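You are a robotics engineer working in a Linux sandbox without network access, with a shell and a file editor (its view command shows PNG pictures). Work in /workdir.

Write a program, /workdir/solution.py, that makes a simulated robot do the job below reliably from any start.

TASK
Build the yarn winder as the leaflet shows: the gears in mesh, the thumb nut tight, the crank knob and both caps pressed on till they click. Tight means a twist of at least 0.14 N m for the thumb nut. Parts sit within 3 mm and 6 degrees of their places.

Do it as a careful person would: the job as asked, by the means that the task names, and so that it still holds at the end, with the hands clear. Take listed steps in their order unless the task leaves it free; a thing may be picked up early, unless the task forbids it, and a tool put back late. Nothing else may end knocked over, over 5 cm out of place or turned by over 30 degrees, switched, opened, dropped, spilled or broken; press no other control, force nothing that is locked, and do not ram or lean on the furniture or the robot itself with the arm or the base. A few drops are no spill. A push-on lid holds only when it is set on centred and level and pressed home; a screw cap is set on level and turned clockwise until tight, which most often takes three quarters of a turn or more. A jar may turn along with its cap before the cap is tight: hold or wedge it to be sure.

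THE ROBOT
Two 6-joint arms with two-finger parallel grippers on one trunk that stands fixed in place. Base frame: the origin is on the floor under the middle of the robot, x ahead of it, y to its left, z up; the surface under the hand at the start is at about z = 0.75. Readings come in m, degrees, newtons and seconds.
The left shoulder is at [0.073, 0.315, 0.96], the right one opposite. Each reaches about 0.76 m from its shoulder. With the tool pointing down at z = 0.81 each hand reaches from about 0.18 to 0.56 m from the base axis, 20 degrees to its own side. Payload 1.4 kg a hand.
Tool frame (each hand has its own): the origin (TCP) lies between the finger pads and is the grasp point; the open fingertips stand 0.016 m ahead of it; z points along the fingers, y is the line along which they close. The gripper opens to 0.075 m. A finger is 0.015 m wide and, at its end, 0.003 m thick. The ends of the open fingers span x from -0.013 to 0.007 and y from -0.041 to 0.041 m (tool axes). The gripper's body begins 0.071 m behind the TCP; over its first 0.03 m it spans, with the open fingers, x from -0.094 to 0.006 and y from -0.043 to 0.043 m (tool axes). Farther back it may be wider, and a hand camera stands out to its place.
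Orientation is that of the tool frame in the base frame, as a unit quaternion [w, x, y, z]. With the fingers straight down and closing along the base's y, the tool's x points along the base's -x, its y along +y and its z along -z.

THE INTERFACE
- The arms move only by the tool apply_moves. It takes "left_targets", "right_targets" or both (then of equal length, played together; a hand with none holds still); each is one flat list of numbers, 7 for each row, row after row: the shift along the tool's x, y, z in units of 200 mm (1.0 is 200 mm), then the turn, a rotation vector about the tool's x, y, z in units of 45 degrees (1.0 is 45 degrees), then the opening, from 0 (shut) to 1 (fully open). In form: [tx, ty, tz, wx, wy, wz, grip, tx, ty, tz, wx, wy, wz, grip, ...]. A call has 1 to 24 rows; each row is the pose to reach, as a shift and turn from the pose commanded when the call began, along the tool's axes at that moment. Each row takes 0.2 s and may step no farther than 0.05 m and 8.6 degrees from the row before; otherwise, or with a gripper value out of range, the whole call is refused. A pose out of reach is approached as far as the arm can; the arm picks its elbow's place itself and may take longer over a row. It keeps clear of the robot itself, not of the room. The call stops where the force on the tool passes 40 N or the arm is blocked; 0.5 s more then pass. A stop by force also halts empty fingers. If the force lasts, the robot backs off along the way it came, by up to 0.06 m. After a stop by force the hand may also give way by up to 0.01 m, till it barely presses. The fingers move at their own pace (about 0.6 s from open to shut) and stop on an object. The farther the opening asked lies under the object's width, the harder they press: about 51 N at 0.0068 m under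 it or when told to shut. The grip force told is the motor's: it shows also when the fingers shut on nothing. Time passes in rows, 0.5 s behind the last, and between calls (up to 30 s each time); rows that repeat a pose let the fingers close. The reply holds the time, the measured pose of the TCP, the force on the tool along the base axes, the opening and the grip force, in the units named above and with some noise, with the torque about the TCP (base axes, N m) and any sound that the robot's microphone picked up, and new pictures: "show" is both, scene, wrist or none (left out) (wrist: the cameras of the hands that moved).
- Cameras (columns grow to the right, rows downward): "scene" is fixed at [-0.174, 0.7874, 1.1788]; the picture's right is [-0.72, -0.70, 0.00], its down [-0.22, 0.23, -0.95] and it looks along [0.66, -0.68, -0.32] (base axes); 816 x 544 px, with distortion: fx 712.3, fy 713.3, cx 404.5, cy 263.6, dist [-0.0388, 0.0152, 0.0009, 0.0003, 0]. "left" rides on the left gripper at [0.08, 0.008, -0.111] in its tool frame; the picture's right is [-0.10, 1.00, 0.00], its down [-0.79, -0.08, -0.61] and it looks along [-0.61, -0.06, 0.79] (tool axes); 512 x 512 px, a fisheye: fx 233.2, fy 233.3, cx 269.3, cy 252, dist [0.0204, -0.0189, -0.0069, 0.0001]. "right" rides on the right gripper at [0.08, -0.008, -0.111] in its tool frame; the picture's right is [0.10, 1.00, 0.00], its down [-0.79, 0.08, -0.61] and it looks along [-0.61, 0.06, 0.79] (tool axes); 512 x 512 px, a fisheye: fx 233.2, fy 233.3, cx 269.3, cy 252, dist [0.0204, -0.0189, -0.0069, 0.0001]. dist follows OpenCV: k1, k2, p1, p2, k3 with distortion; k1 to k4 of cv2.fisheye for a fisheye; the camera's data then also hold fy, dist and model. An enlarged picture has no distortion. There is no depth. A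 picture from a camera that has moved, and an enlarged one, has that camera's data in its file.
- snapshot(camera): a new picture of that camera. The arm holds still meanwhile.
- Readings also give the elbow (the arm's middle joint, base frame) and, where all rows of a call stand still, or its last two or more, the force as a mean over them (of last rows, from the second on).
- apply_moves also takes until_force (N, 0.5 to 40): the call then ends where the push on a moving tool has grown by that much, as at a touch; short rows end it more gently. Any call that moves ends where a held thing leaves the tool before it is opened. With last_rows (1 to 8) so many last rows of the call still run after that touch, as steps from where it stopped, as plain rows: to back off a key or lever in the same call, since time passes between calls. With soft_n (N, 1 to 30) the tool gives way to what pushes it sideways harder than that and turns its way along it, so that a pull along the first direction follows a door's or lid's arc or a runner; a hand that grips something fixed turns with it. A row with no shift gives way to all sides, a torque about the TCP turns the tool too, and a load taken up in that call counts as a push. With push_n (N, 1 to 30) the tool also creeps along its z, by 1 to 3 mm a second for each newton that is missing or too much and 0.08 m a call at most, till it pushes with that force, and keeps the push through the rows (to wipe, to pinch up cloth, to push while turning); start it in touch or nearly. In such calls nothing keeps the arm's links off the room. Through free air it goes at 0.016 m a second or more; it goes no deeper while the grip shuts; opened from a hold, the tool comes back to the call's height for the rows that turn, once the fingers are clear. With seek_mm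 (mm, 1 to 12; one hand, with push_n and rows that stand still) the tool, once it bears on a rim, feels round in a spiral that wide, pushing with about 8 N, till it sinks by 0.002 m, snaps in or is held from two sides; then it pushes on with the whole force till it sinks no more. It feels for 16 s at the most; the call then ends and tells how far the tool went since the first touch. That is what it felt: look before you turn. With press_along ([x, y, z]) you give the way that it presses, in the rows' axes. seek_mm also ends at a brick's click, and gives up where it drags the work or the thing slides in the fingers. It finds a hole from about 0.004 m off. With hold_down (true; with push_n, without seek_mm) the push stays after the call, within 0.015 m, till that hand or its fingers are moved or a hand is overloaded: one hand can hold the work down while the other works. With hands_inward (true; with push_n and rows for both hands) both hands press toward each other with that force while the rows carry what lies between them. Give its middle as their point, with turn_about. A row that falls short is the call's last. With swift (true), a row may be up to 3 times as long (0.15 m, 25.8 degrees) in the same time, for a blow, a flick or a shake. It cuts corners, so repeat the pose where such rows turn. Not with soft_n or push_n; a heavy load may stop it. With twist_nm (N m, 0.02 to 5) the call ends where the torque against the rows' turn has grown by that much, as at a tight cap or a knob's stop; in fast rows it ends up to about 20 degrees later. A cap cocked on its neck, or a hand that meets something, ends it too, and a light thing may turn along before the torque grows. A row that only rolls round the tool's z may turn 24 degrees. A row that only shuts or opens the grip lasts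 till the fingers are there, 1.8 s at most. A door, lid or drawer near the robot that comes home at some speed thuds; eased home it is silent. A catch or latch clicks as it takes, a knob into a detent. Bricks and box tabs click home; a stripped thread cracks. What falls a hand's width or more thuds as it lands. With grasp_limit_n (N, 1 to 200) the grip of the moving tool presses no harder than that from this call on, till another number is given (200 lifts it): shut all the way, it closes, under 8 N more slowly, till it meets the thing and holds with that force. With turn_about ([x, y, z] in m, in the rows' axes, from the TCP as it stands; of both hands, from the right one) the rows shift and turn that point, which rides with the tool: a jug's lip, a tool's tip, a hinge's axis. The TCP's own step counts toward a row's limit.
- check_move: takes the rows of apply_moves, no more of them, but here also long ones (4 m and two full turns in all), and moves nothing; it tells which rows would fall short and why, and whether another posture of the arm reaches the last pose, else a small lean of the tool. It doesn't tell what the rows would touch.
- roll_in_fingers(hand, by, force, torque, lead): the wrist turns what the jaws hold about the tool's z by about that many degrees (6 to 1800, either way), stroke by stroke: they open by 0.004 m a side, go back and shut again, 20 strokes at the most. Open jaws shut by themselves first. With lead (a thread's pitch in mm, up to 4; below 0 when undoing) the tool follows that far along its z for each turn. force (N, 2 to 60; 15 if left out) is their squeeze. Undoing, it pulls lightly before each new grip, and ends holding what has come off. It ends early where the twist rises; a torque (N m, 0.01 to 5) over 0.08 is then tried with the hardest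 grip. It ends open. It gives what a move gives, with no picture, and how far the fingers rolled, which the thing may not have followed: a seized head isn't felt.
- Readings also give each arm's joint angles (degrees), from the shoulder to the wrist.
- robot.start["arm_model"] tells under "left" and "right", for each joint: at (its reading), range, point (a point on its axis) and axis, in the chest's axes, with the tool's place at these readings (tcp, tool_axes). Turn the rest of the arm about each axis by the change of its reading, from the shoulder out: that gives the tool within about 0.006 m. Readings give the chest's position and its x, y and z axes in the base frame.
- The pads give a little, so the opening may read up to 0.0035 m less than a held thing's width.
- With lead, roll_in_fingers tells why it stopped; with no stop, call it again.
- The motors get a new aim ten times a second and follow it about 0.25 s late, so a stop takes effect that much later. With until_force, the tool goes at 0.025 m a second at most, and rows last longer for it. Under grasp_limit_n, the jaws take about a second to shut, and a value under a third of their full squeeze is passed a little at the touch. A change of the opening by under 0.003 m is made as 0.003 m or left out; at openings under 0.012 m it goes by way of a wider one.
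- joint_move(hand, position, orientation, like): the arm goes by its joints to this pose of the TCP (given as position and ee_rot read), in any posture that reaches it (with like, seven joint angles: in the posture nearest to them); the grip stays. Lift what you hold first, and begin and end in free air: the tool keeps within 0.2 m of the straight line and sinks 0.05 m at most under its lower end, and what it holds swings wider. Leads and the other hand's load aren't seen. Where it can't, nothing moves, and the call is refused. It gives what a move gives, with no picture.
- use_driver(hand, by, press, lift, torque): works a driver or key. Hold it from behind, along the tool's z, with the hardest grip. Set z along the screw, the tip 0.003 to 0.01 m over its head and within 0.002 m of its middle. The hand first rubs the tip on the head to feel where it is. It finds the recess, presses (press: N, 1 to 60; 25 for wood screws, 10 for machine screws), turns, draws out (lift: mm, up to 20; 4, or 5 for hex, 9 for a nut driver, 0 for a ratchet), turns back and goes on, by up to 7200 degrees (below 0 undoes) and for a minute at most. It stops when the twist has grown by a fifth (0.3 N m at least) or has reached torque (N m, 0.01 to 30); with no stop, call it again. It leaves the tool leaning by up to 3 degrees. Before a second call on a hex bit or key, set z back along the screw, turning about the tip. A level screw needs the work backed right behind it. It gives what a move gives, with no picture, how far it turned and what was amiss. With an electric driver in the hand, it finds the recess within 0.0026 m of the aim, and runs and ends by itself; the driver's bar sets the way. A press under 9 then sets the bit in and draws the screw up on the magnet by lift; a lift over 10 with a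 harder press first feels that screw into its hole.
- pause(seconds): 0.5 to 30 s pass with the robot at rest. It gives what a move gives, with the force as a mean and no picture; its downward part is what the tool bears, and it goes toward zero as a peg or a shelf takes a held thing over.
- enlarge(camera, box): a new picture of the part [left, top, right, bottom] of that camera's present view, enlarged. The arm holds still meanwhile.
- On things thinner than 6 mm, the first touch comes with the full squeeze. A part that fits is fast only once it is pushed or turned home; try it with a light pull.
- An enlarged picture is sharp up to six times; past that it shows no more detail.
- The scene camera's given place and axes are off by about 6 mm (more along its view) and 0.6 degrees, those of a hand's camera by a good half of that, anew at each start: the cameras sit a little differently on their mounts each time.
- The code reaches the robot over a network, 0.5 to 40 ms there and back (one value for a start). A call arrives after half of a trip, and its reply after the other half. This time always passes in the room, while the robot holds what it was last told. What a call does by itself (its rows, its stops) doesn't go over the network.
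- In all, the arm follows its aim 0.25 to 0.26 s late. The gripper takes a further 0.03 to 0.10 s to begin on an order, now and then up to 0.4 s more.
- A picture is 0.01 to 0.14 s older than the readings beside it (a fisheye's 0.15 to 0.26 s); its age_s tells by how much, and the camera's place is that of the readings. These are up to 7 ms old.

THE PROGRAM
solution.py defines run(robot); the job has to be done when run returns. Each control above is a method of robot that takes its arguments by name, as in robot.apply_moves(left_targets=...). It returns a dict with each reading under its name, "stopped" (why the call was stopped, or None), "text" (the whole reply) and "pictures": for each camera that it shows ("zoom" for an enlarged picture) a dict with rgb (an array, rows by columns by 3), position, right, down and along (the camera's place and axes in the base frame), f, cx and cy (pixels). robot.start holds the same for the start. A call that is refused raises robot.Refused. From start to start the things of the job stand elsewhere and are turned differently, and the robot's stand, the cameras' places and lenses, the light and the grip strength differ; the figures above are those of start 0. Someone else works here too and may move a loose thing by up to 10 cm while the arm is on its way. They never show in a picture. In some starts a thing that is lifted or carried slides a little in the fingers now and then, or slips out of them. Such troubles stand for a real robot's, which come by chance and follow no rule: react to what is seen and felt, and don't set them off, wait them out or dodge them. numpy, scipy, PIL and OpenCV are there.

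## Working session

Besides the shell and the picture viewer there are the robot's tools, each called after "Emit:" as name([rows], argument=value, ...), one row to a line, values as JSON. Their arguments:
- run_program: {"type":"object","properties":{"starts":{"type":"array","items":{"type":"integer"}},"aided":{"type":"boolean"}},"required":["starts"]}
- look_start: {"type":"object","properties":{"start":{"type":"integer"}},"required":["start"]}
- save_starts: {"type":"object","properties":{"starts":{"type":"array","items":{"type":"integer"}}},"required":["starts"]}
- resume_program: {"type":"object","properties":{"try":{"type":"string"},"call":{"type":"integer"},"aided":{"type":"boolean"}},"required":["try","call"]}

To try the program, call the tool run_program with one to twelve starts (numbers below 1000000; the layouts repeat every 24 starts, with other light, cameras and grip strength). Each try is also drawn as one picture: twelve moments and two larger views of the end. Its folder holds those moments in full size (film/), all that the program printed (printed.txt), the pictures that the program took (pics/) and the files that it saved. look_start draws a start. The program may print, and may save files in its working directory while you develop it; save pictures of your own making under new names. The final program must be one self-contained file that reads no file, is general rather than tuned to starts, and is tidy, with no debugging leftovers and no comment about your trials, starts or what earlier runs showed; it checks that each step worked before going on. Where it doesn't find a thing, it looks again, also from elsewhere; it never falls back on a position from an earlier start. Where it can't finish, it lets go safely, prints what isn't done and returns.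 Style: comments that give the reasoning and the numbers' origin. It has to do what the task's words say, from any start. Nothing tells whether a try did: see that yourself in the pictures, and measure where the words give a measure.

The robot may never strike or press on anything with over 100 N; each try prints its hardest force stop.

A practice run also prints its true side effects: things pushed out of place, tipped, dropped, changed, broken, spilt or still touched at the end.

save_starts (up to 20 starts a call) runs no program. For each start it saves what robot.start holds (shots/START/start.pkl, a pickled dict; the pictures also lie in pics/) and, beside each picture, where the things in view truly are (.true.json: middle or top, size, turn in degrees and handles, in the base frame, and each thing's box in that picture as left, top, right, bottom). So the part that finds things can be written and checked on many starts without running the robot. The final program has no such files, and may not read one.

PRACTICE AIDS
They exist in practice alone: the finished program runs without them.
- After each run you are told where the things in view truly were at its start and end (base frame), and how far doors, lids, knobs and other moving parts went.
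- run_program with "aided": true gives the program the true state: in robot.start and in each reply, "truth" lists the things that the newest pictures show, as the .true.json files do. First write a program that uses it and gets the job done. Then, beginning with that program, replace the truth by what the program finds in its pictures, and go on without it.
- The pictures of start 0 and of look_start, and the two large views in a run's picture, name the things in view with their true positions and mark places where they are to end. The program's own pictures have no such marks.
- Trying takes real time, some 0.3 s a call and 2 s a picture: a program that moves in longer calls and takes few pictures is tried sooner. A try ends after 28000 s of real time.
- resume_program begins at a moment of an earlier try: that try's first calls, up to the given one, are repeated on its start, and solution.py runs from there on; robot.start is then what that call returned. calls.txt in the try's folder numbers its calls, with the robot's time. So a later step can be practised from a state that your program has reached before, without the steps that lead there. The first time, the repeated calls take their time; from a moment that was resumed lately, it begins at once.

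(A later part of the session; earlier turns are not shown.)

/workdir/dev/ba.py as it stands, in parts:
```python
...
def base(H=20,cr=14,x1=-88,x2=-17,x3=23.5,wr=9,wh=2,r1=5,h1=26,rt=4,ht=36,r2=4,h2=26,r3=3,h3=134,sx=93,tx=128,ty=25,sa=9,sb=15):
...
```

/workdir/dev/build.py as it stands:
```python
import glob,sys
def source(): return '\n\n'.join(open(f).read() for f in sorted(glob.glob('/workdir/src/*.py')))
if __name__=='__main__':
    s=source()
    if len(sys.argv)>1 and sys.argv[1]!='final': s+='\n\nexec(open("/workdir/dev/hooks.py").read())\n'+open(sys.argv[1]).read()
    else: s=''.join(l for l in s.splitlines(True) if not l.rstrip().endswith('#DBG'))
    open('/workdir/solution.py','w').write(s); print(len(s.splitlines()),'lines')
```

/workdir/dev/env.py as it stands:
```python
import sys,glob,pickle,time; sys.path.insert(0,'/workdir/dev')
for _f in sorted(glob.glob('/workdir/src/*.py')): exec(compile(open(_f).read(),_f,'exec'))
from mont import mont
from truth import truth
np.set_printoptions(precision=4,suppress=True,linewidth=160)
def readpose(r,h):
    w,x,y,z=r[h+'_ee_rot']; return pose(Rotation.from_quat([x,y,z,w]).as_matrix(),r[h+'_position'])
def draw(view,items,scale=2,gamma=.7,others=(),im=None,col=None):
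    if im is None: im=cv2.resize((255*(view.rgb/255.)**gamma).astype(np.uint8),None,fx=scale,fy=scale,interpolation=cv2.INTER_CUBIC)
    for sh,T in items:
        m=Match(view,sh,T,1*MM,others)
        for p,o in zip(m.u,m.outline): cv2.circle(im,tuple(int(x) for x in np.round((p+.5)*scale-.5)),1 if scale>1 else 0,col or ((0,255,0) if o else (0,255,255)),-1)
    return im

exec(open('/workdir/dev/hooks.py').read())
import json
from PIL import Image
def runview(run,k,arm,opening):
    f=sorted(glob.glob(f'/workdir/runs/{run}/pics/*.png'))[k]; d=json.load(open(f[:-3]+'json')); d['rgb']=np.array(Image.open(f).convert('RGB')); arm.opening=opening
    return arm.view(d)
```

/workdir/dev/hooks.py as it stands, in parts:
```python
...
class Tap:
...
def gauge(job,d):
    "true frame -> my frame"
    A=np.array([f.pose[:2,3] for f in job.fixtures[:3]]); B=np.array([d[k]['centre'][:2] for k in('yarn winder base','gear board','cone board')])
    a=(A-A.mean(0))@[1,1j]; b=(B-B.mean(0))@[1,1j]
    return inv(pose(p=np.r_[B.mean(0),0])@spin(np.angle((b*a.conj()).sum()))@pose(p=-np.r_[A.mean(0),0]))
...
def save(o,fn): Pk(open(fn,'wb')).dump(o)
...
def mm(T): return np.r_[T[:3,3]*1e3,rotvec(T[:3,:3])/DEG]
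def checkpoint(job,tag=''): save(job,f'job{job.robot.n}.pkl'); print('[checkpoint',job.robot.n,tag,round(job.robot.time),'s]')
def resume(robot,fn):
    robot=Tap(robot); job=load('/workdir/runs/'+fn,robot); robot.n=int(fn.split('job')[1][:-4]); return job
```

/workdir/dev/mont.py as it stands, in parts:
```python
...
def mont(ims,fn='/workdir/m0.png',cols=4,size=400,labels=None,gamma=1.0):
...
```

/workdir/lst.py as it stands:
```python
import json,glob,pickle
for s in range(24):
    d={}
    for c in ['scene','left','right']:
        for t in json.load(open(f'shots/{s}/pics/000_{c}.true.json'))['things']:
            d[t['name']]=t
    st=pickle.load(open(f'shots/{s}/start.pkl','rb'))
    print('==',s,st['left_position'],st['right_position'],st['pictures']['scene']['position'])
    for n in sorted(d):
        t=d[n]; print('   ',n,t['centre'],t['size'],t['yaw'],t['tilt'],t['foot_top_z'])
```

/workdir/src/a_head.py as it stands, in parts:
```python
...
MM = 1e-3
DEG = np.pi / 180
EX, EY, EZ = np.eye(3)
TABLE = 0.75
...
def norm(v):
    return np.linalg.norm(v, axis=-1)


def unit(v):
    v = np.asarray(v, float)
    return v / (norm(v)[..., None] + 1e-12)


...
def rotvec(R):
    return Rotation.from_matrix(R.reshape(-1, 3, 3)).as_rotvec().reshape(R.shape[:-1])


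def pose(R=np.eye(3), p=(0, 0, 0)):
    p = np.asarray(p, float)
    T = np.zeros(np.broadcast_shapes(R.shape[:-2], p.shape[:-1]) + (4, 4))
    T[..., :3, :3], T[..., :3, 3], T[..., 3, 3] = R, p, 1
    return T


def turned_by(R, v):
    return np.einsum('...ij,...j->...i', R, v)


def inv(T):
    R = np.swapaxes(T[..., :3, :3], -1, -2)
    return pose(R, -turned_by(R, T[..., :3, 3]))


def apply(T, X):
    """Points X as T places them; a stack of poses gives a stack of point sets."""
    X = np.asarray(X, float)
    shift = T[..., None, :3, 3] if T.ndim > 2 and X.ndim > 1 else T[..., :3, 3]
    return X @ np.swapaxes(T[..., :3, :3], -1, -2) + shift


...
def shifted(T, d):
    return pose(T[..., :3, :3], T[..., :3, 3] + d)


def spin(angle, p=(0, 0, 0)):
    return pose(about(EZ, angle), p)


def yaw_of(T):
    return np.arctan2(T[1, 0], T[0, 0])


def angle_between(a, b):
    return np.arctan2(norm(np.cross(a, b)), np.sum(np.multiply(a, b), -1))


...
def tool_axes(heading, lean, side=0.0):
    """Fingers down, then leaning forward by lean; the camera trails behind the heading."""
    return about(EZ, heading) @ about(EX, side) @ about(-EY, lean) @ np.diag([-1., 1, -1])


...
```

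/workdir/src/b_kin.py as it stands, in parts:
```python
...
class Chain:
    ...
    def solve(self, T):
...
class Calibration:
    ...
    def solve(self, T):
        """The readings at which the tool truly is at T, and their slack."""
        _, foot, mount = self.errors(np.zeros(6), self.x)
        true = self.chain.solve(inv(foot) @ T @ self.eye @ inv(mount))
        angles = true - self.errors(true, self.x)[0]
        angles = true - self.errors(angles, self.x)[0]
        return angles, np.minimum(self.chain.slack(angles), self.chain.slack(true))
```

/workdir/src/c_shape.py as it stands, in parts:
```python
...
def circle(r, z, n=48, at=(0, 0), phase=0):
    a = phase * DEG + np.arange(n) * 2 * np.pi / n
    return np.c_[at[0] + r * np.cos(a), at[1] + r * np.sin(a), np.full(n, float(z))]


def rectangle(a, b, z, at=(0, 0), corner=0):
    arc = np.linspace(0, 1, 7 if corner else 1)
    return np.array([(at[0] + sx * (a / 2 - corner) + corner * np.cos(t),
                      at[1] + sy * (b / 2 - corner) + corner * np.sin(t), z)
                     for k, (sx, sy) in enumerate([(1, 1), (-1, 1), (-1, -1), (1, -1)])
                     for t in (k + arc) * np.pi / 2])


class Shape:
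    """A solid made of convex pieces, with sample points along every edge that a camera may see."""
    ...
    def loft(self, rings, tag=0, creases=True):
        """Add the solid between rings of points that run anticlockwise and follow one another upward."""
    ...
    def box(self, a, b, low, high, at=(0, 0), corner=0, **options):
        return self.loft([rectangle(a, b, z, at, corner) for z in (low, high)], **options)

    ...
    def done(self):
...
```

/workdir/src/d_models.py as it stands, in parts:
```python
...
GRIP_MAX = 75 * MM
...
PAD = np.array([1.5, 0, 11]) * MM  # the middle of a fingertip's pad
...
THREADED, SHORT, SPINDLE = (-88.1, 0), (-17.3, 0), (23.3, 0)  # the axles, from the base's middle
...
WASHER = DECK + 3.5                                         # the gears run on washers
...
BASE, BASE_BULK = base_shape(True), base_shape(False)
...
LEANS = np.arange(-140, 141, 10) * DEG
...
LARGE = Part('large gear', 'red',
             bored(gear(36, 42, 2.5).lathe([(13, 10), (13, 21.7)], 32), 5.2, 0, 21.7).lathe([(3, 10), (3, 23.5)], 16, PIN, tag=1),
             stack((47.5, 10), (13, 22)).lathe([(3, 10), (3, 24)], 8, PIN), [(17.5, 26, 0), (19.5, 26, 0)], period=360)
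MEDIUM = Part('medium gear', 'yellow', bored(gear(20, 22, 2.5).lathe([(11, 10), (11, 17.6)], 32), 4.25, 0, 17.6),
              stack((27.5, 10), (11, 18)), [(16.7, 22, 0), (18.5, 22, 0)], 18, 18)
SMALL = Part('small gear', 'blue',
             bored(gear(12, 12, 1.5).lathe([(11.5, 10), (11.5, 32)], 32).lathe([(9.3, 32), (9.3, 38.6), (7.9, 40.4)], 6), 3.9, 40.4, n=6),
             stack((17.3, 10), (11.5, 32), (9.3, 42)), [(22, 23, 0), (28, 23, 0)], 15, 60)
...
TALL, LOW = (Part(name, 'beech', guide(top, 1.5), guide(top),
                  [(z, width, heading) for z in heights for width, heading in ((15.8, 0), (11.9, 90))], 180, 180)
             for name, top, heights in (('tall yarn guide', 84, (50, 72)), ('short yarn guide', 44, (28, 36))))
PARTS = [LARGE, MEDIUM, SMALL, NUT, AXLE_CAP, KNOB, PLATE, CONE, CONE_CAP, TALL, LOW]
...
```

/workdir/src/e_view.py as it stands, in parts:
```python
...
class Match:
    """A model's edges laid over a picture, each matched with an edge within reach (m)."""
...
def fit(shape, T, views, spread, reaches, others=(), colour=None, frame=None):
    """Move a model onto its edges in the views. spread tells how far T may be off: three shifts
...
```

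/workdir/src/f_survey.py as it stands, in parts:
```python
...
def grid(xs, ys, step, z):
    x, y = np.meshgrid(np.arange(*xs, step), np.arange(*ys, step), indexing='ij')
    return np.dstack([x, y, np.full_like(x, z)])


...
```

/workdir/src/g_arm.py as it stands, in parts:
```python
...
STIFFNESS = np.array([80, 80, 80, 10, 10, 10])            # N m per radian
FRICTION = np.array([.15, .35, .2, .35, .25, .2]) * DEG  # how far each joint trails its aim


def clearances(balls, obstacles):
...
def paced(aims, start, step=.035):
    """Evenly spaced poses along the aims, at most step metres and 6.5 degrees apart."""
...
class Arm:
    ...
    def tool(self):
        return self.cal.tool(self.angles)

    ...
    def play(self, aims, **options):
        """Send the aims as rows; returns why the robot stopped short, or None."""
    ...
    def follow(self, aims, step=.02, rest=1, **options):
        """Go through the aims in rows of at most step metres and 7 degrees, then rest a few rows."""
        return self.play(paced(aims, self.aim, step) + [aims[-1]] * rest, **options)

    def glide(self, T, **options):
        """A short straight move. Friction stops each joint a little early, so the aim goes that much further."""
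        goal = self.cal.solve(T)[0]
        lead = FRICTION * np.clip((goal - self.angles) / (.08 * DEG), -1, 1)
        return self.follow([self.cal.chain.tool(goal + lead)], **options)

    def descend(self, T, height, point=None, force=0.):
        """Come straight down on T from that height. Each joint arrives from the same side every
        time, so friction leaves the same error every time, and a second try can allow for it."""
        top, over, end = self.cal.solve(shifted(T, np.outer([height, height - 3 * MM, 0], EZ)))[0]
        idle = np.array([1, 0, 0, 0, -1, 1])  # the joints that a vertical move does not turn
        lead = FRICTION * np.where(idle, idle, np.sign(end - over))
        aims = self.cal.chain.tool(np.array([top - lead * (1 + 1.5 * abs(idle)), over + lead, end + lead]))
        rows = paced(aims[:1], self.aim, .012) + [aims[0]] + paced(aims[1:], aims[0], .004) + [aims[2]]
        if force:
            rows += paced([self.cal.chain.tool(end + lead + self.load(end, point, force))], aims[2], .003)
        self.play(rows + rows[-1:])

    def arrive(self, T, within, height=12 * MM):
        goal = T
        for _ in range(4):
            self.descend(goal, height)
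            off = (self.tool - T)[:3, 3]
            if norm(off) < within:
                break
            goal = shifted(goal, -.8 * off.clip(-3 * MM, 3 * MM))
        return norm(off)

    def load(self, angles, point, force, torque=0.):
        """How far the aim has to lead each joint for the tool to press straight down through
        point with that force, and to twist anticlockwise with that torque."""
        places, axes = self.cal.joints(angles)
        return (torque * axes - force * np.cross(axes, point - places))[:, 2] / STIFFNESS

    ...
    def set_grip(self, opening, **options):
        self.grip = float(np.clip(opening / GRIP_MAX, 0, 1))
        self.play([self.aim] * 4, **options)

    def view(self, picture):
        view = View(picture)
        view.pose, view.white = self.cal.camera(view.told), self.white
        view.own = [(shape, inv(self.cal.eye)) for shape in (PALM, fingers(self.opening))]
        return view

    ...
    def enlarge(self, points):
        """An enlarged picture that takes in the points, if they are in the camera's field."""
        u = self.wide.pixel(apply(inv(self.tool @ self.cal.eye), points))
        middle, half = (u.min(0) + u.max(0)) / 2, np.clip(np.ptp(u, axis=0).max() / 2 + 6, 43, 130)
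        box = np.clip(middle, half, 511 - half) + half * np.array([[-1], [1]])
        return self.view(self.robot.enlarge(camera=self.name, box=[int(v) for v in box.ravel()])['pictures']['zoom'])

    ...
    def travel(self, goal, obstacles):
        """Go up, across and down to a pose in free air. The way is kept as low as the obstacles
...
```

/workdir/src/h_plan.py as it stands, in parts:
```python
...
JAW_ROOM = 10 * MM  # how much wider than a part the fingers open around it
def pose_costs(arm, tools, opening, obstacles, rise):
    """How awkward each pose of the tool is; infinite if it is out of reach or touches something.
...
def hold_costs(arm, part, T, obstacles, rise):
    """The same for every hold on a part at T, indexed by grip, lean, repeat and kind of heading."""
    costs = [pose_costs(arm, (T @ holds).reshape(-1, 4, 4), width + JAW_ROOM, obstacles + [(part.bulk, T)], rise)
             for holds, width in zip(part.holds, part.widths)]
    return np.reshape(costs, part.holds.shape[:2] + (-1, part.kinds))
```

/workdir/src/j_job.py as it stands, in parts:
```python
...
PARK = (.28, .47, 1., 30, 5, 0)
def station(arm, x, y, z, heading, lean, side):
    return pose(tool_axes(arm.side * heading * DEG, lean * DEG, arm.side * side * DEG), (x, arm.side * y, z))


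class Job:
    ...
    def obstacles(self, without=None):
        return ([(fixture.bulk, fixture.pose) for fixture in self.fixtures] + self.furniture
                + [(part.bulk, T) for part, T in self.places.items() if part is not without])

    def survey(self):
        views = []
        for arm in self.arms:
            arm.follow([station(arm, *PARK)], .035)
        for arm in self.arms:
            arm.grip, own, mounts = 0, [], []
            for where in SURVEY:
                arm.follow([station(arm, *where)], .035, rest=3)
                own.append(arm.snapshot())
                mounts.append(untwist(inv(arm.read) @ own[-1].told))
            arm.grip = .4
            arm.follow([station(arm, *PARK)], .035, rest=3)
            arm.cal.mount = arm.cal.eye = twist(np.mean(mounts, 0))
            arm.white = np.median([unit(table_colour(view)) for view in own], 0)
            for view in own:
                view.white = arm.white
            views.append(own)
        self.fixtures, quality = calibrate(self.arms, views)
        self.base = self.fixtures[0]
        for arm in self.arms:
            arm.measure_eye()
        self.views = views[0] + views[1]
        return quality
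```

View /workdir/start0/pics/000_scene.png

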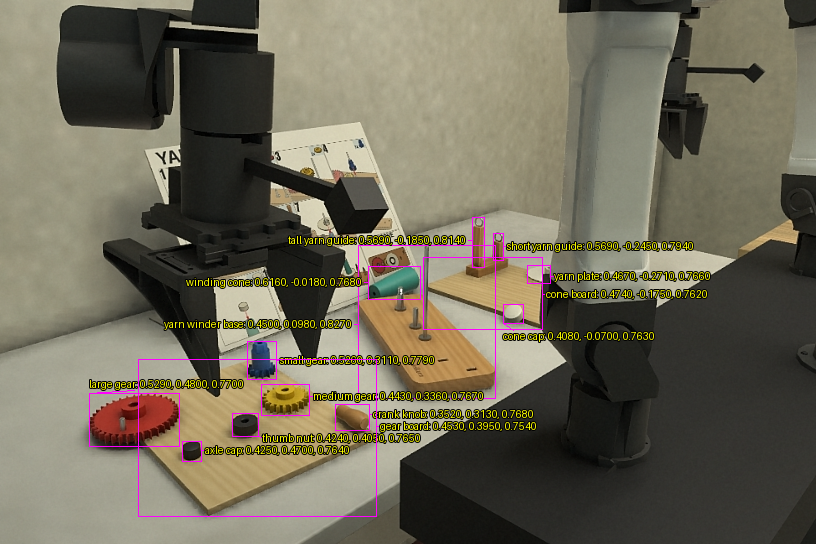

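```bash
cd /workdir && python3 lst.py | sed -n 1,20p; cat dev/t.py; cat runs/016_start3/printed.txt | tail; ls runs/016_start3 runs/015_start3; python3 -c "
import json
print(json.dumps(json.load(open('shots/3/pics/000_scene.true.json')))[:3000])"
```

```text
== 0 [0.1972, 0.5173, 0.9749] [0.3005, -0.3916, 0.9949] [-0.174   0.7874  1.1788]
    axle cap [0.425, 0.47, 0.764] [0.018, 0.018, 0.013] -125.0 0 [0.758, 0.771]
    cone board [0.474, -0.175, 0.762] [0.2, 0.25, 0.024] -90.0 0 [0.75, 0.774]
    cone cap [0.408, -0.07, 0.763] [0.028, 0.028, 0.013] -102.0 33 [0.749, 0.777]
    crank knob [0.352, 0.313, 0.768] [0.02, 0.02, 0.043] -5.0 86 [0.756, 0.779]
    gear board [0.453, 0.395, 0.754] [0.2, 0.25, 0.008] -95.0 0 [0.75, 0.758]
    large gear [0.529, 0.48, 0.77] [0.094, 0.094, 0.024] 134.0 0 [0.758, 0.782]
    medium gear [0.443, 0.336, 0.767] [0.054, 0.054, 0.018] -95.0 0 [0.758, 0.776]
    short yarn guide [0.569, -0.245, 0.794] [0.012, 0.019, 0.064] -90.0 0 [0.762, 0.826]
    small gear [0.526, 0.311, 0.779] [0.034, 0.034, 0.042] 89.0 0 [0.758, 0.8]
    tall yarn guide [0.569, -0.185, 0.814] [0.012, 0.019, 0.104] -90.0 0 [0.762, 0.866]
    thumb nut [0.424, 0.405, 0.765] [0.028, 0.028, 0.014] 128.0 0 [0.758, 0.772]
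    winding cone [0.616, -0.018, 0.768] [0.042, 0.042, 0.085] -1.0 94 [0.741, 0.794]
    yarn plate [0.467, -0.271, 0.766] [0.09, 0.09, 0.016] -132.0 0 [0.758, 0.774]
    yarn winder base [0.45, 0.098, 0.827] [0.29, 0.11, 0.154] 152.0 0 [0.75, 0.904]
== 1 [0.3109, 0.1314, 0.9747] [0.2763, -0.4431, 1.0212] [0.055  0.1284 2.1424]
    axle cap [0.357, 0.335, 0.764] [0.018, 0.018, 0.013] 44.0 0 [0.758, 0.771]
    cone board [0.475, -0.3, 0.762] [0.2, 0.25, 0.024] -98.0 0 [0.75, 0.774]
    cone cap [0.385, -0.237, 0.764] [0.028, 0.028, 0.013] -103.0 0 [0.758, 0.771]
    crank knob [0.356, 0.242, 0.768] [0.02, 0.02, 0.043] 8.0 86 [0.756, 0.779]
exec(open('/workdir/dev/env.py').read())
job=load('runs/008_start3/job38.pkl'); L=job.arms[0]; B=job.base.pose; log=load(sorted(glob.glob('runs/*/log.pkl'))[-1])
for tag,v,q in log:
    P,A=L.cal.joints(q); fr=pose(p=apply(B,[-.06,0,.02]))
    T,qq=fit(BASE,B,[v],[.004]*3+[.01]*3,(4,3,2,1.5,1,1,.7,.7,.7),(),'wood',frame=fr); D=B@inv(T); cam=D@v.pose
    tool=v.pose@inv(L.cal.eye); d=np.r_[(D@tool-tool)[:3,3],rotvec(D[:3,:3])]; J=np.c_[np.cross(A,tool[:3,3]-P),A].T
    print(tag,round(qq,2),d[:3]*1e3,d[3:]/DEG,'joints',np.linalg.solve(J,d)/DEG,(inv(L.cal.tool(q))@tool)[:3,3]*1e3)
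runs/015_start3:
calls.txt
film
film.png
job80.pkl
pics
printed.txt
solution.py

runs/016_start3:
calls.txt
film
film.png
log.pkl
pics
printed.txt
solution.py
{"time_s": 0.0, "things": [{"name": "yarn winder base", "centre": [0.506, -0.036, 0.827], "size": [0.29, 0.11, 0.154], "yaw": -53.0, "tilt": 0, "foot_top_z": [0.75, 0.904], "box": [336, 169, 477, 315]}, {"name": "large gear", "centre": [0.567, 0.285, 0.77], "size": [0.094, 0.094, 0.024], "yaw": -90.0, "tilt": 0, "foot_top_z": [0.758, 0.782], "box": [206, 216, 257, 267]}, {"name": "medium gear", "centre": [0.493, 0.164, 0.767], "size": [0.054, 0.054, 0.018], "yaw": -87.0, "tilt": 0, "foot_top_z": [0.758, 0.776], "box": [287, 253, 317, 282]}, {"name": "small gear", "centre": [0.427, 0.173, 0.779], "size": [0.034, 0.034, 0.042], "yaw": 89.0, "tilt": 0, "foot_top_z": [0.758, 0.8], "box": [294, 293, 312, 313]}, {"name": "yarn plate", "centre": [0.439, -0.412, 0.766], "size": [0.09, 0.09, 0.016], "yaw": 43.0, "tilt": 0, "foot_top_z": [0.758, 0.774], "box": [588, 214, 636, 260]}, {"name": "winding cone", "centre": [0.592, -0.26, 0.8], "size": [0.042, 0.042, 0.085], "yaw": -36.0, "tilt": 0, "foot_top_z": [0.758, 0.843], "box": [503, 151, 530, 187]}, {"name": "tall yarn guide", "centre": [0.602, -0.326, 0.814], "size": [0.012, 0.019, 0.104], "yaw": -90.0, "tilt": 0, "foot_top_z": [0.762, 0.866], "box": [544, 139, 561, 166]}, {"name": "short yarn guide", "centre": [0.602, -0.386, 0.794], "size": [0.012, 0.019, 0.064], "yaw": -90.0, "tilt": 0, "foot_top_z": [0.762, 0.826], "box": [574, 143, 587, 161]}, {"name": "thumb nut", "centre": [0.419, 0.336, 0.765], "size": [0.028, 0.028, 0.014], "yaw": 3.0, "tilt": 0, "foot_top_z": [0.758, 0.772], "box": [205, 316, 222, 332]}, {"name": "axle cap", "centre": [0.439, 0.284, 0.764], "size":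 [0.018, 0.018, 0.013], "yaw": -9.0, "tilt": 0, "foot_top_z": [0.758, 0.771], "box": [236, 303, 247, 314]}, {"name": "crank knob", "centre": [0.393, 0.286, 0.768], "size": [0.02, 0.02, 0.043], "yaw": 40.0, "tilt": 86, "foot_top_z": [0.756, 0.779], "box": [231, 322, 254, 343]}, {"name": "cone cap", "centre": [0.55, -0.323, 0.764], "size": [0.028, 0.028, 0.013], "yaw": -158.0, "tilt": 0, "foot_top_z": [0.758, 0.771], "box": [544, 182, 560, 198]}, {"name": "cone board", "centre": [0.507, -0.316, 0.762], "size": [0.2, 0.25, 0.024], "yaw": -90.0, "tilt": 0, "foot_top_z": [0.75, 0.774], "box": [486, 143, 622, 287]}, {"name": "gear board", "centre": [0.505, 0.245, 0.754], "size": [0.2, 0.25, 0.008], "yaw": -90.0, "tilt": 0, "foot_top_z": [0.75, 0.758], "box": [197, 198, 323, 348]}]}
```

```bash
cd /workdir
python3 - <<'E'
import re
s=open('src/g_arm.py').read()
old=s[s.index("    def descend("):s.index("    def arrive(")]
new='''    def descend(self, T, height, point=None, force=0., step=.012):
        """Come straight down on T from that height. Each joint arrives from the same side every
        time, so friction and play leave the same error every time, and a second try can allow for it."""
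        top, over, end = self.cal.solve(shifted(T, np.outer([height, height - 3 * MM, 0], EZ)))[0]
        lead = FRICTION * np.where(SWING, np.sign(SWING), np.sign(end - over))
        aims = self.cal.chain.tool(np.array([top - lead - SWING, over + lead, end + lead]))
        rows = paced(aims[:1], self.aim, step) + [aims[0]] + paced(aims[1:], aims[0], .004) + [aims[2]]
        if force:
            rows += paced([self.cal.chain.tool(end + lead + self.load(end, point, force))], aims[2], .003)
        self.play(rows + rows[-1:])

'''
s=s.replace(old,new)
s=s.replace("# how far each joint trails its aim\n","# how far each joint trails its aim\nSWING = np.array([.45, 0, 0, 0, -.4, .3]) * DEG  # takes up the play of the joints that a vertical move leaves idle\n")
open('src/g_arm.py','w').write(s)
s=open('src/j_job.py').read()
s=s.replace("arm.follow([station(arm, *where)], .035, rest=3)","arm.descend(station(arm, *where), 10 * MM, step=.035)")
open('src/j_job.py','w').write(s)
E
cat > dev/exp.py <<'E'
def seat_of(job,at,z,turn=0): return job.base.pose@spin(turn*DEG,np.r_[at,z]*MM)
def plan(job,part,targets,rise=.03,arms=None,extra=0):
    best=(np.inf,)
    for arm in arms or job.arms:
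        ob=job.obstacles(part); take=hold_costs(arm,part,job.places[part],ob,.04)
        for Q in targets:
            put=hold_costs(arm,part,Q,ob,rise); tot=take.min(2)+put.min(2)+extra; g,l,k=np.unravel_index(tot.argmin(),tot.shape)
            if tot.min()<best[0]:
                i,j=(c[g,l,:,k].argmin()*part.kinds+k for c in(take,put)); best=(tot.min(),arm,part.holds[g,l,i],part.holds[g,l,j],Q,part.widths[g]); info=(arm.name,g,LEANS[l]/DEG,take[g,l,:,k].min(),put[g,l,:,k].min())
    print('plan',part.name,info); return best[1:]
PICS=[]
def shot(view,items): PICS.append(draw(view,items,1))
def draw(view,items,scale=2,gamma=.7,others=(),im=None,col=None):
    if im is None: im=cv2.resize((255*(view.rgb/255.)**gamma).astype(np.uint8),None,fx=scale,fy=scale,interpolation=cv2.INTER_CUBIC)
    for sh,T in items:
        m=Match(view,sh,T,1*MM,others)
        for p,o in zip(m.u,m.outline): cv2.circle(im,tuple(int(x) for x in np.round((p+.5)*scale-.5)),1,col or ((0,255,0) if o else (0,255,255)),-1)
    return im
def finish(cols=4,size=400):
    from mont import mont
    if PICS: mont(PICS,cols=cols,size=size)
def use(job,arm):
    for o in job.arms:
        if o is not arm and norm((o.tool-station(o,*PARK))[:3,3])>.08: o.travel(station(o,*PARK),job.obstacles())
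def phase(part,T,views,others):
    per={LARGE:10*DEG}.get(part,part.period)
    if not per or part in(TALL,LOW): return T
    n=13 if per>40*DEG else 6
    T=max((fit(part.shape,T@spin(a),views,[.001,.001,.001,.01,.01,.1],(1.5,1,1),others,part.colour) for a in np.arange(-.5,.5,1/n)*per),key=lambda r:r[1])[0]
    return T
def pick(job,arm,part,hold,width):
    use(job,arm); arm.grip=(width+JAW_ROOM)/GRIP_MAX; T=job.places[part]
    arm.travel(shifted(T@hold,.045*EZ),job.obstacles()); arm.descend(shifted(T@hold,.035*EZ),.01)
    v=arm.enlarge(apply(T,part.bulk.hull)); ob=job.obstacles(part)
    T2,q=fit(part.shape,T,[v],[.004,.004,.0005,.01,.01,.05] if T[2,2]>.5 else [.004,.004,.004,.03,.03,.03],(4,3,2,1.5,1,1,.7),ob,part.colour); T2=phase(part,T2,[v],ob); T2,q=fit(part.shape,T2,[v],[.004,.004,.0005,.01,.01,.1],(1.5,1,1,.7),ob,part.colour)
    hold=inv(T2)@shifted(T,(T2-T)[:3,3])@hold if part in(LARGE,MEDIUM,SMALL) else hold; print(' prefit',mm(inv(T)@T2),round(q,2)); T=T2; shot(v,[(part.shape,T)])
    arm.arrive(T@hold,1.5*MM,.03); print(' at',(arm.tool-T@hold)[:3,3]*1e3,end='')
    arm.set_grip(0); print(' opening',round(arm.opening*1e3,1),(arm.tool-T@hold)[:3,3]*1e3)
    arm.part,arm.hold=part,inv(arm.tool)@T; del job.places[part]
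    arm.glide(shifted(T@hold,.04*EZ),rest=2); inhand(job,arm)
def inhand(job,arm):
    part=arm.part; T=arm.tool@arm.hold; v=arm.enlarge(apply(T,part.bulk.hull)); tool=v.pose@inv(arm.cal.eye)
    T,q=fit(part.shape,tool@arm.hold,[v],[.0015,.001,.0015,.02,.05,.05],(3,2,1.5,1,1,.7,.7),(),part.colour,frame=tool@pose(p=PAD))
    H=inv(tool)@T; print(' inhand',(H-arm.hold)[:3,3]*1e3,rotvec(H[:3,:3]@arm.hold[:3,:3].T)/DEG,round(q,2)); arm.hold=H; shot(v,[(part.shape,T)]); return v
def basefit(job,arm,Q):
    B=job.base.pose; v=arm.enlarge(np.r_[apply(Q,arm.part.bulk.hull),apply(arm.tool@arm.hold,arm.part.bulk.hull)]); w=arm.enlarge(apply(Q,np.array([(x,y,0) for x in(-.07,.07) for y in (-.07,.07)])))
    ot=[(arm.part.bulk,arm.tool@arm.hold)]+[(p.bulk,T) for p,T in job.places.items()]
    B2,q=fit(BASE,B,[v,w],[.0025,.0025,.001,.002,.002,.01],(4,3,2,1.5,1,1,.7),ot,'wood',frame=Q); print(' base',((B2@inv(B)@Q)-Q)[:3,3]*1e3,rotvec(B2[:3,:3]@B[:3,:3].T)/DEG,round(q,2)); shot(v,[(BASE,B2)])
    return B2@inv(B)@Q
def where(arm,Q): return mm(inv(Q)@arm.tool@arm.hold)
def said(arm): return ' | '.join(l for l in arm.reply['text'].split('\n') if not l.startswith(('left','right','chest','time')))
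def peck(arm,Q,entry,n=16,force=2.):
    up=lambda z:Q@pose(p=z*MM*EZ)@inv(arm.hold); corr=np.zeros(3)
    cells=grid((-.005,.0051),(-.005,.0051),.25*MM,0); view=unit((arm.tool@arm.cal.eye-Q)[:3,3]*[1,1,0]); belief=(1+((cells@view/1.2e-3)**2+(cells@np.cross(view,EZ)/.6e-3)**2)/4)**-3
    for k in range(n):
        want=cells.reshape(-1,3)[cv2.GaussianBlur(belief,(0,0),2).argmax()]
        arm.descend(shifted(up(entry-1),corr+want),9*MM,Q[:3,3],force); off=(arm.tool@arm.hold-Q)[:3,3]
        print('   peck along/side/z',np.array([off@view,off@np.cross(view,EZ),off[2]])*1e3,said(arm))
        if off[2]<(entry-2.5)*MM: return shifted(Q,off*[1,1,0])
        corr-=.8*(off-want)*[1,1,0]; belief*=1-.9*np.exp(-(norm((cells-off)[...,:2])/.8e-3)**4)
    return Q
def press(arm,Q,z,forces,turn=0):
    T=Q@spin(turn*DEG,z*MM*EZ)@inv(arm.hold)
    for F in forces: arm.press(T,Q[:3,3],F); print('   press',F,where(arm,Q),arm.force,said(arm))
def release(job,arm,Q,w,rise=.045):
    part=arm.part; arm.set_grip(w+JAW_ROOM); T=arm.tool@arm.hold; arm.part=None; arm.glide(shifted(arm.tool,rise*EZ),step=.012,rest=2)
    v=arm.enlarge(apply(T,part.bulk.hull)); T,q=fit(part.shape,T,[v],[.0007,.0007,.004,.02,.02,.1],(4,3,2,1.5,1,1,.7),job.obstacles(),part.colour)
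    print(' seated',mm(inv(Q)@T),round(q,2)); job.places[part]=T; shot(v,[(part.shape,T)])
def mesh(TA,na,at,nb):
    al=np.arctan2(*(at-TA)[1::-1,3]); a=(al-yaw_of(TA))*na/2/np.pi
    return spin(al+np.pi-(.5-a)*2*np.pi/nb,at[:3,3])
def bring(job,part,seats,entry,drop=0,**kw):
    arm,h0,h1,Q,w=plan(job,part,[shifted(S,drop*MM*EZ) for S in seats],(entry+12-drop)*MM,**kw); pick(job,arm,part,h0,w); Q=shifted(Q,-drop*MM*EZ)
    want=Q@h1; Q=min((Q@spin(a) for a in np.arange(0,6.28,{SMALL:30*DEG}.get(part,part.period) or .05)),key=lambda S:norm(rotvec((inv(want)@S@inv(arm.hold))[:3,:3])))
    arm.travel(Q@pose(p=(entry+16)*MM*EZ)@inv(arm.hold),job.obstacles()); arm.descend(Q@pose(p=(entry+6)*MM*EZ)@inv(arm.hold),9*MM); inhand(job,arm); del PICS[-1:]; Q=basefit(job,arm,Q); return arm,Q,w
E
cat > dev/p1.py <<'E'
exec(open('/workdir/dev/exp.py').read())
def run(robot):
    job=resume(robot,'015_start3/job80.pkl'); robot=job.robot
    try:
        arm,Q,w=bring(job,SMALL,[mesh(job.places[MEDIUM],20,seat_of(job,SPINDLE,WASHER),12)],130)
        Q=peck(arm,Q,130); press(arm,Q,60,[1]); press(arm,Q,14,[1]); press(arm,Q,0,[2,4]); release(job,arm,Q,w); checkpoint(job)
    finally: finish()
E
export OMP_NUM_THREADS=1; python3 dev/build.py dev/p1.py; cat dev/mont.py
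```

```text
1094 lines
from PIL import Image, ImageDraw
import numpy as np
def mont(ims,fn='/workdir/m0.png',cols=4,size=400,labels=None,gamma=1.0):
    rows=(len(ims)+cols-1)//cols
    M=Image.new('RGB',(cols*size,rows*size))
    for i,a in enumerate(ims):
        if isinstance(a,str): a=np.array(Image.open(a).convert('RGB'))
        if gamma!=1: a=(255*(a/255.)**gamma).astype(np.uint8)
        im=Image.fromarray(a); s=size/max(im.size); im=im.resize((int(im.size[0]*s),int(im.size[1]*s)),Image.LANCZOS)
        if labels: ImageDraw.Draw(im).text((3,3),str(labels[i]),fill=(255,255,0))
        M.paste(im,((i%cols)*size,(i//cols)*size))
    M.save(fn)
```

Emit:
resume_program(try="015_start3", call=80)

```text
start 3: the program ran to its end; ended at 186 s after 23 calls; force stops 0; side effects: none; picture: runs/017_start3/film.png
truly, at the start (base frame, m): yarn winder base middle [0.506, -0.036, 0.827], turned -53.0 degrees; large gear middle [0.567, 0.285, 0.77], turned -90.0 degrees; medium gear middle [0.493, 0.164, 0.767], turned -87.0 degrees; small gear middle [0.427, 0.173, 0.779], turned 89.0 degrees; yarn plate middle [0.439, -0.412, 0.766], turned 43.0 degrees; winding cone middle [0.592, -0.26, 0.8], turned -36.0 degrees; tall yarn guide middle [0.602, -0.326, 0.814], turned -90.0 degrees; short yarn guide middle [0.602, -0.386, 0.794], turned -90.0 degrees; thumb nut middle [0.419, 0.336, 0.765], turned 3.0 degrees; axle cap middle [0.439, 0.284, 0.764], turned -9.0 degrees; crank knob middle [0.393, 0.286, 0.768], turned 40.0 degrees; cone cap middle [0.55, -0.323, 0.764], turned -158.0 degrees; cone board middle [0.507, -0.316, 0.762], turned -90.0 degrees; gear board middle [0.505, 0.245, 0.754], turned -90.0 degrees
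truly, at the end (base frame, m): yarn winder base middle [0.506, -0.036, 0.827], turned -53.0 degrees; large gear middle [0.452, 0.034, 0.787], turned 175.0 degrees; medium gear middle [0.495, -0.022, 0.784], turned -132.0 degrees; small gear middle [0.52, -0.055, 0.805], turned 109.0 degrees; yarn plate middle [0.439, -0.412, 0.766], turned 43.0 degrees; winding cone middle [0.592, -0.26, 0.8], turned -36.0 degrees; tall yarn guide middle [0.602, -0.326, 0.814], turned -90.0 degrees; short yarn guide middle [0.602, -0.386, 0.794], turned -90.0 degrees; thumb nut middle [0.419, 0.336, 0.765], turned 3.0 degrees; axle cap middle [0.439, 0.284, 0.764], turned -9.0 degrees; crank knob middle [0.392, 0.287, 0.768], turned 104.0 degrees; cone cap middle [0.55, -0.323, 0.764], turned -158.0 degrees; yarn winder leaflet middle [0.766, -0.096, 0.883], turned -88.0 degrees; cone board middle [0.507, -0.316, 0.762], turned -90.0 degrees; gear board middle [0.505, 0.245, 0.754], turned -90.0 degrees
plan small gear ('right', np.int64(1), np.float64(59.99999999999999), np.float64(0.8336136449160606), np.float64(0.768559799357517))
 prefit [ 0.6   0.52  0.04  0.02 -0.03  7.8 ] 0.31
 at [-0.75  1.06  0.7 ] opening 21.3 [-0.84  1.17  0.39]
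 inhand [0.48 0.04 0.39] [-0.04 -0.07  0.  ] 0.4
 inhand [0.21 0.37 0.23] [-0.07 -0.42  0.39] 0.36
 base [-1.16  0.88 -0.7 ] [0.04 0.01 0.11] 0.79
   peck along/side/z [ -0.29   0.73 128.9 ] 
   peck along/side/z [  0.21  -1.09 127.23] 
   press 1 [-0.36 -1.01 62.6  -0.26  0.06 -0.23] [ 1.4  0.9 -0.1] 
   press 1 [-0.58 -1.33 17.02 -0.36 -0.   -0.08] [1.2 0.2 0.2] 
   press 2 [ 0.19 -1.87  9.88 -0.91 -0.12 -0.12] [-3.1 -1.6  6.2] 
   press 4 [ 0.43 -1.74  8.78 -0.78 -0.34 -0.27] [-4.4 -3.5  9.6] 
 seated [ -2.3   11.9  -11.88   3.37   0.23  -0.61] 0.31
[checkpoint 103  186 s]
```

View /workdir/m0.png

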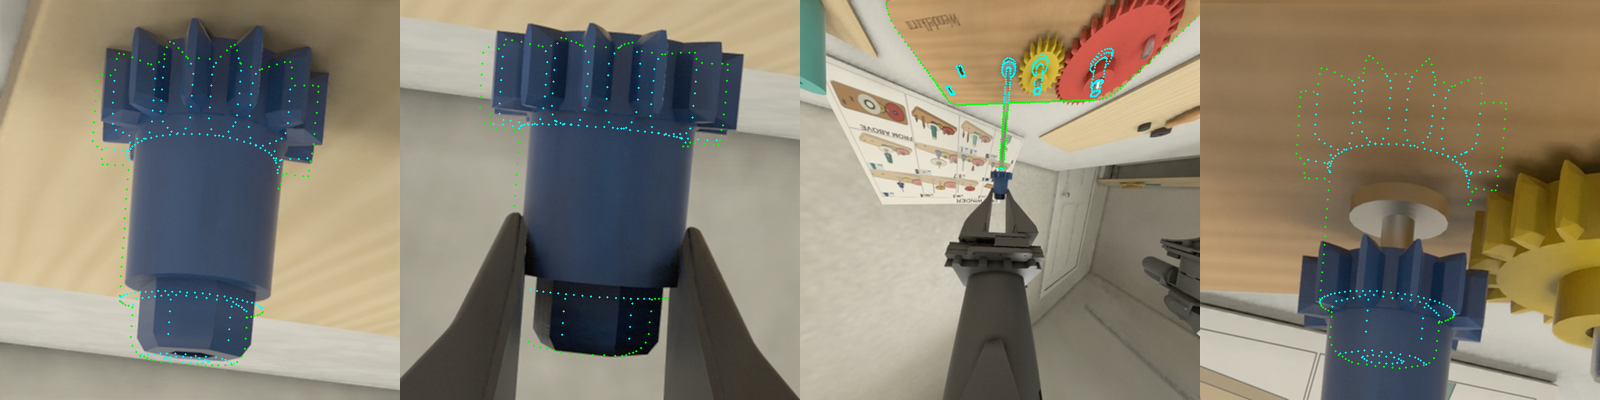

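```bash
cd /workdir && cat dev/fitshape.py; cat dev/devglob.py; python3 lst.py | grep -A14 "== 17"; python3 lst.py | grep -A14 "== 23" | grep -E "cap|base"
```

```text
exec(open('/workdir/dev/cal.py').read().split("if __name__")[0])
import inspect
def defaults(f): return {k:float(p.default) for k,p in inspect.signature(f).parameters.items()}
def restore(n):
    s,cals,shots,fing=load(n); X,P,F=pickle.load(open(f'dev/cal{n}.pkl','rb'))
    for h in cals:
        cals[h].x=X[h]
        for (c,v),T in zip(shots[h],P[h]): v[0].pose=T
    return s,cals,shots,fing,[Fixture(sh,T,'wood') for sh,T in zip((BASE,BOARD,BOARD),F)]
if __name__=='__main__':
  D=[restore(n) for n in (17,3,0,1,2,4,5,6,7,8,9,10)]
  mk=[base_shape,board_shape]; G=[defaults(f) for f in mk]
  free=[(0,k) for k in('b','cr','L','W','H','x1','x2','x3','h3','sx','tx','ty')]+[(1,k) for k in('L','W','H','b')]
  free=[f for f in free if f[1] not in sys.argv[1:]]
  for it in range(5):
    S=[f(**g) for f,g in zip(mk,G)]; dP=[(mk[o](**{**G[o],k:G[o][k]+1e-5}).points-S[o].points)/1e-5 for o,k in free]
    HS=np.eye(len(free))*.3; bS=np.zeros(len(free)); tilt=[];qs=[]
    for s,cals,shots,fing,fx in D:
        for f,o in zip(fx,(0,1,1)): f.shape=S[o]
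        sh=shots['left']+shots['right']; qs.append(adjust(sh,fx,np.array([1.5,1.5])*MM)); arms=list(cals.values()); n=24; ff=48; fs=57; N=fs+6*len(sh)
        spread=np.r_[np.tile(Calibration.SPREAD,2),np.tile([.05,.05,.3],3),np.tile([.4*MM]*3+[.1*DEG]*3,len(sh))]
        H=np.zeros((N+len(free),)*2); H[:N,:N]=np.diag(spread**-2); b=np.zeros(len(H)); b[:N]=-np.r_[arms[0].x,arms[1].x,np.zeros(9),adjust.rest.ravel()]/spread**2
        for k,(cal,(v,)) in enumerate(sh):
            P=cal.camera(v.told,cal.x+np.r_[np.zeros((1,n)),np.eye(n)*1e-5]); A=untwist(inv(P[0])@P[1:]).T/1e-5
            for f,(x,o) in enumerate(zip(fx,(0,1,1))):
                m=Match(v,x.shape,x.pose,1.5*MM,[(y.shape,y.pose) for y in fx[:f]],likeness(v,'wood'))
                Js=np.stack([(m.by_thing[:,:3]*d[m.index]).sum(1) if oo==o else 0*m.offset for (oo,_),d in zip(free,dP)],1)
                c=np.r_[n*arms.index(cal)+np.arange(n),ff+3*f+np.arange(3),fs+6*k+np.arange(6),N+np.arange(len(free))]
                dH,db=m.equations(np.c_[m.by_camera@A,m.by_thing[:,[0,1,5]],m.by_camera,Js]); H[np.ix_(c,c)]+=dH; b[c]+=db
        K=np.linalg.solve(H[:N,:N],H[:N,N:]); HS+=H[N:,N:]-H[N:,:N]@K; bS+=b[N:]-K.T@b[:N]
        tilt.append([np.r_[c.x[1:4]/DEG,c.x[7:11]/DEG,c.x[15:17]/DEG,c.x[18:21]*1e3] for c in arms])
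    d=np.linalg.solve(HS,bS)
    for (o,k),x in zip(free,d): G[o][k]+=x
    print({f'{o}{k}':round(float(G[o][k]),2) for o,k in free},np.mean(qs).round(3)); print(np.mean(tilt,0).round(2),flush=True)
G={}
def glob_(k): return G[k]
== 17 [0.2919, 0.1615, 1.0257] [0.2542, -0.0969, 1.018] [ 0.2046 -0.7307  1.4133]
    axle cap [0.362, 0.361, 0.759] [0.018, 0.018, 0.013] 3.0 90 [0.747, 0.771]
    cone board [0.453, -0.329, 0.762] [0.2, 0.25, 0.024] -86.0 0 [0.75, 0.774]
    cone cap [0.317, -0.33, 0.761] [0.028, 0.028, 0.013] -79.0 21 [0.749, 0.773]
    crank knob [0.373, 0.114, 0.76] [0.02, 0.02, 0.043] 167.0 86 [0.746, 0.773]
    gear board [0.455, 0.245, 0.754] [0.2, 0.25, 0.008] -90.0 0 [0.75, 0.758]
    large gear [0.512, 0.358, 0.768] [0.094, 0.094, 0.024] 147.0 8 [0.748, 0.789]
    medium gear [0.479, 0.165, 0.767] [0.054, 0.054, 0.018] 7.0 0 [0.758, 0.776]
    short yarn guide [0.552, -0.393, 0.794] [0.012, 0.019, 0.064] -86.0 0 [0.762, 0.826]
    small gear [0.54, 0.18, 0.779] [0.034, 0.034, 0.042] -90.0 0 [0.758, 0.8]
    tall yarn guide [0.548, -0.333, 0.814] [0.012, 0.019, 0.104] -86.0 0 [0.762, 0.866]
    thumb nut [0.355, 0.282, 0.765] [0.028, 0.028, 0.014] 163.0 0 [0.758, 0.772]
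    winding cone [0.629, -0.261, 0.768] [0.042, 0.042, 0.085] -88.0 94 [0.741, 0.794]
    yarn plate [0.407, -0.329, 0.766] [0.09, 0.09, 0.016] 99.0 0 [0.758, 0.774]
    yarn winder base [0.485, -0.049, 0.827] [0.29, 0.11, 0.154] -87.0 0 [0.75, 0.904]
    axle cap [0.451, 0.383, 0.756] [0.018, 0.018, 0.013] -171.0 180 [0.75, 0.763]
    cone cap [0.443, -0.3, 0.764] [0.028, 0.028, 0.013] -170.0 0 [0.758, 0.771]
    yarn winder base [0.492, -0.109, 0.827] [0.29, 0.11, 0.154] -176.0 0 [0.75, 0.904]
```

```bash
cd /workdir && cat >> src/d_models.py <<'E'
LEAFLET = Shape().loft([rectangle(200, 430, 0), rectangle(40, 430, 272, (80, 0))]).done()  # leans back
E
cat >> dev/exp.py <<'E'
def start_aided(robot):
    robot=Tap(robot); job=Job(robot); print('survey',job.survey()); d=robot.truth; G=gauge(job,d); job.true={}
    for p in PARTS:
        t=d[p.name]; c=apply(G,t['centre']); job.true[p]=(c,t['yaw'],t['tilt'])
        job.places[p]=G@spin(t['yaw']*DEG,t['centre'])@pose(p=(0,0,-t['size'][2]/2))
    t=d.get('yarn winder leaflet')
    if t: job.furniture.append((LEAFLET,G@spin((t['yaw']+90)*DEG,(*t['centre'][:2],TABLE))))
    else: print('no leaflet')
    return job
def orbit(job,part,count=6):
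    c=job.true[part][0]; views=[]; cand=[]; ob=job.obstacles()
    for arm in job.arms:
        R=tool_axes(np.arange(0,360,15)*DEG,np.arange(-60,71,10)[:,None]*DEG).reshape(-1,3,3); ray=unit(-arm.cal.eye[:3,3]+[0.02,0,.03]); dist=max(.15,part.shape.radius+.13)
        for dist in (dist,dist+.04):
            tools=pose(R,c-turned_by(R,arm.cal.eye[:3,3]+ray*dist)); cost=pose_costs(arm,tools,.075,ob+[(Shape().box(60,60,-15,part.height*500+12).done(),pose(p=c))],.03)
            cand+=[(arm,T,unit(-T[:3,:3]@ray),k+dist*8) for T,k in zip(tools,cost) if k<3.5]
    chosen=[]
    for _ in range(count): chosen.append(max(cand,key=lambda x:min([angle_between(x[2],y[2]) for y in chosen]+[1.5])-.1*x[3]-.15*x[2][2]))
    for arm,T,d,k in sorted(chosen,key=lambda x:x[0].name):
        use(job,arm); arm.grip=1
        try: arm.travel(shifted(T,.01*EZ),ob)
        except Trouble as e: print(e); continue
        arm.descend(T,.01); r=part.shape.radius*.62+.003; views.append(arm.enlarge(c+r*np.array(list(itertools.product((-1,1),repeat=3)))))
    return views
E
cat > dev/p1.py <<'E'
exec(open('/workdir/dev/exp.py').read())
def run(robot):
    job=start_aided(robot); checkpoint(job); out={}
    lying=[p for p in PARTS if job.true[p][2]>20]
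    for p in (PARTS if len(lying)==1 else lying): out[p.name]=(job.true[p],orbit(job,p))
    save(out,'orbit.pkl')
E
export OMP_NUM_THREADS=1; python3 dev/build.py dev/p1.py
```

```text
1094 lines
```

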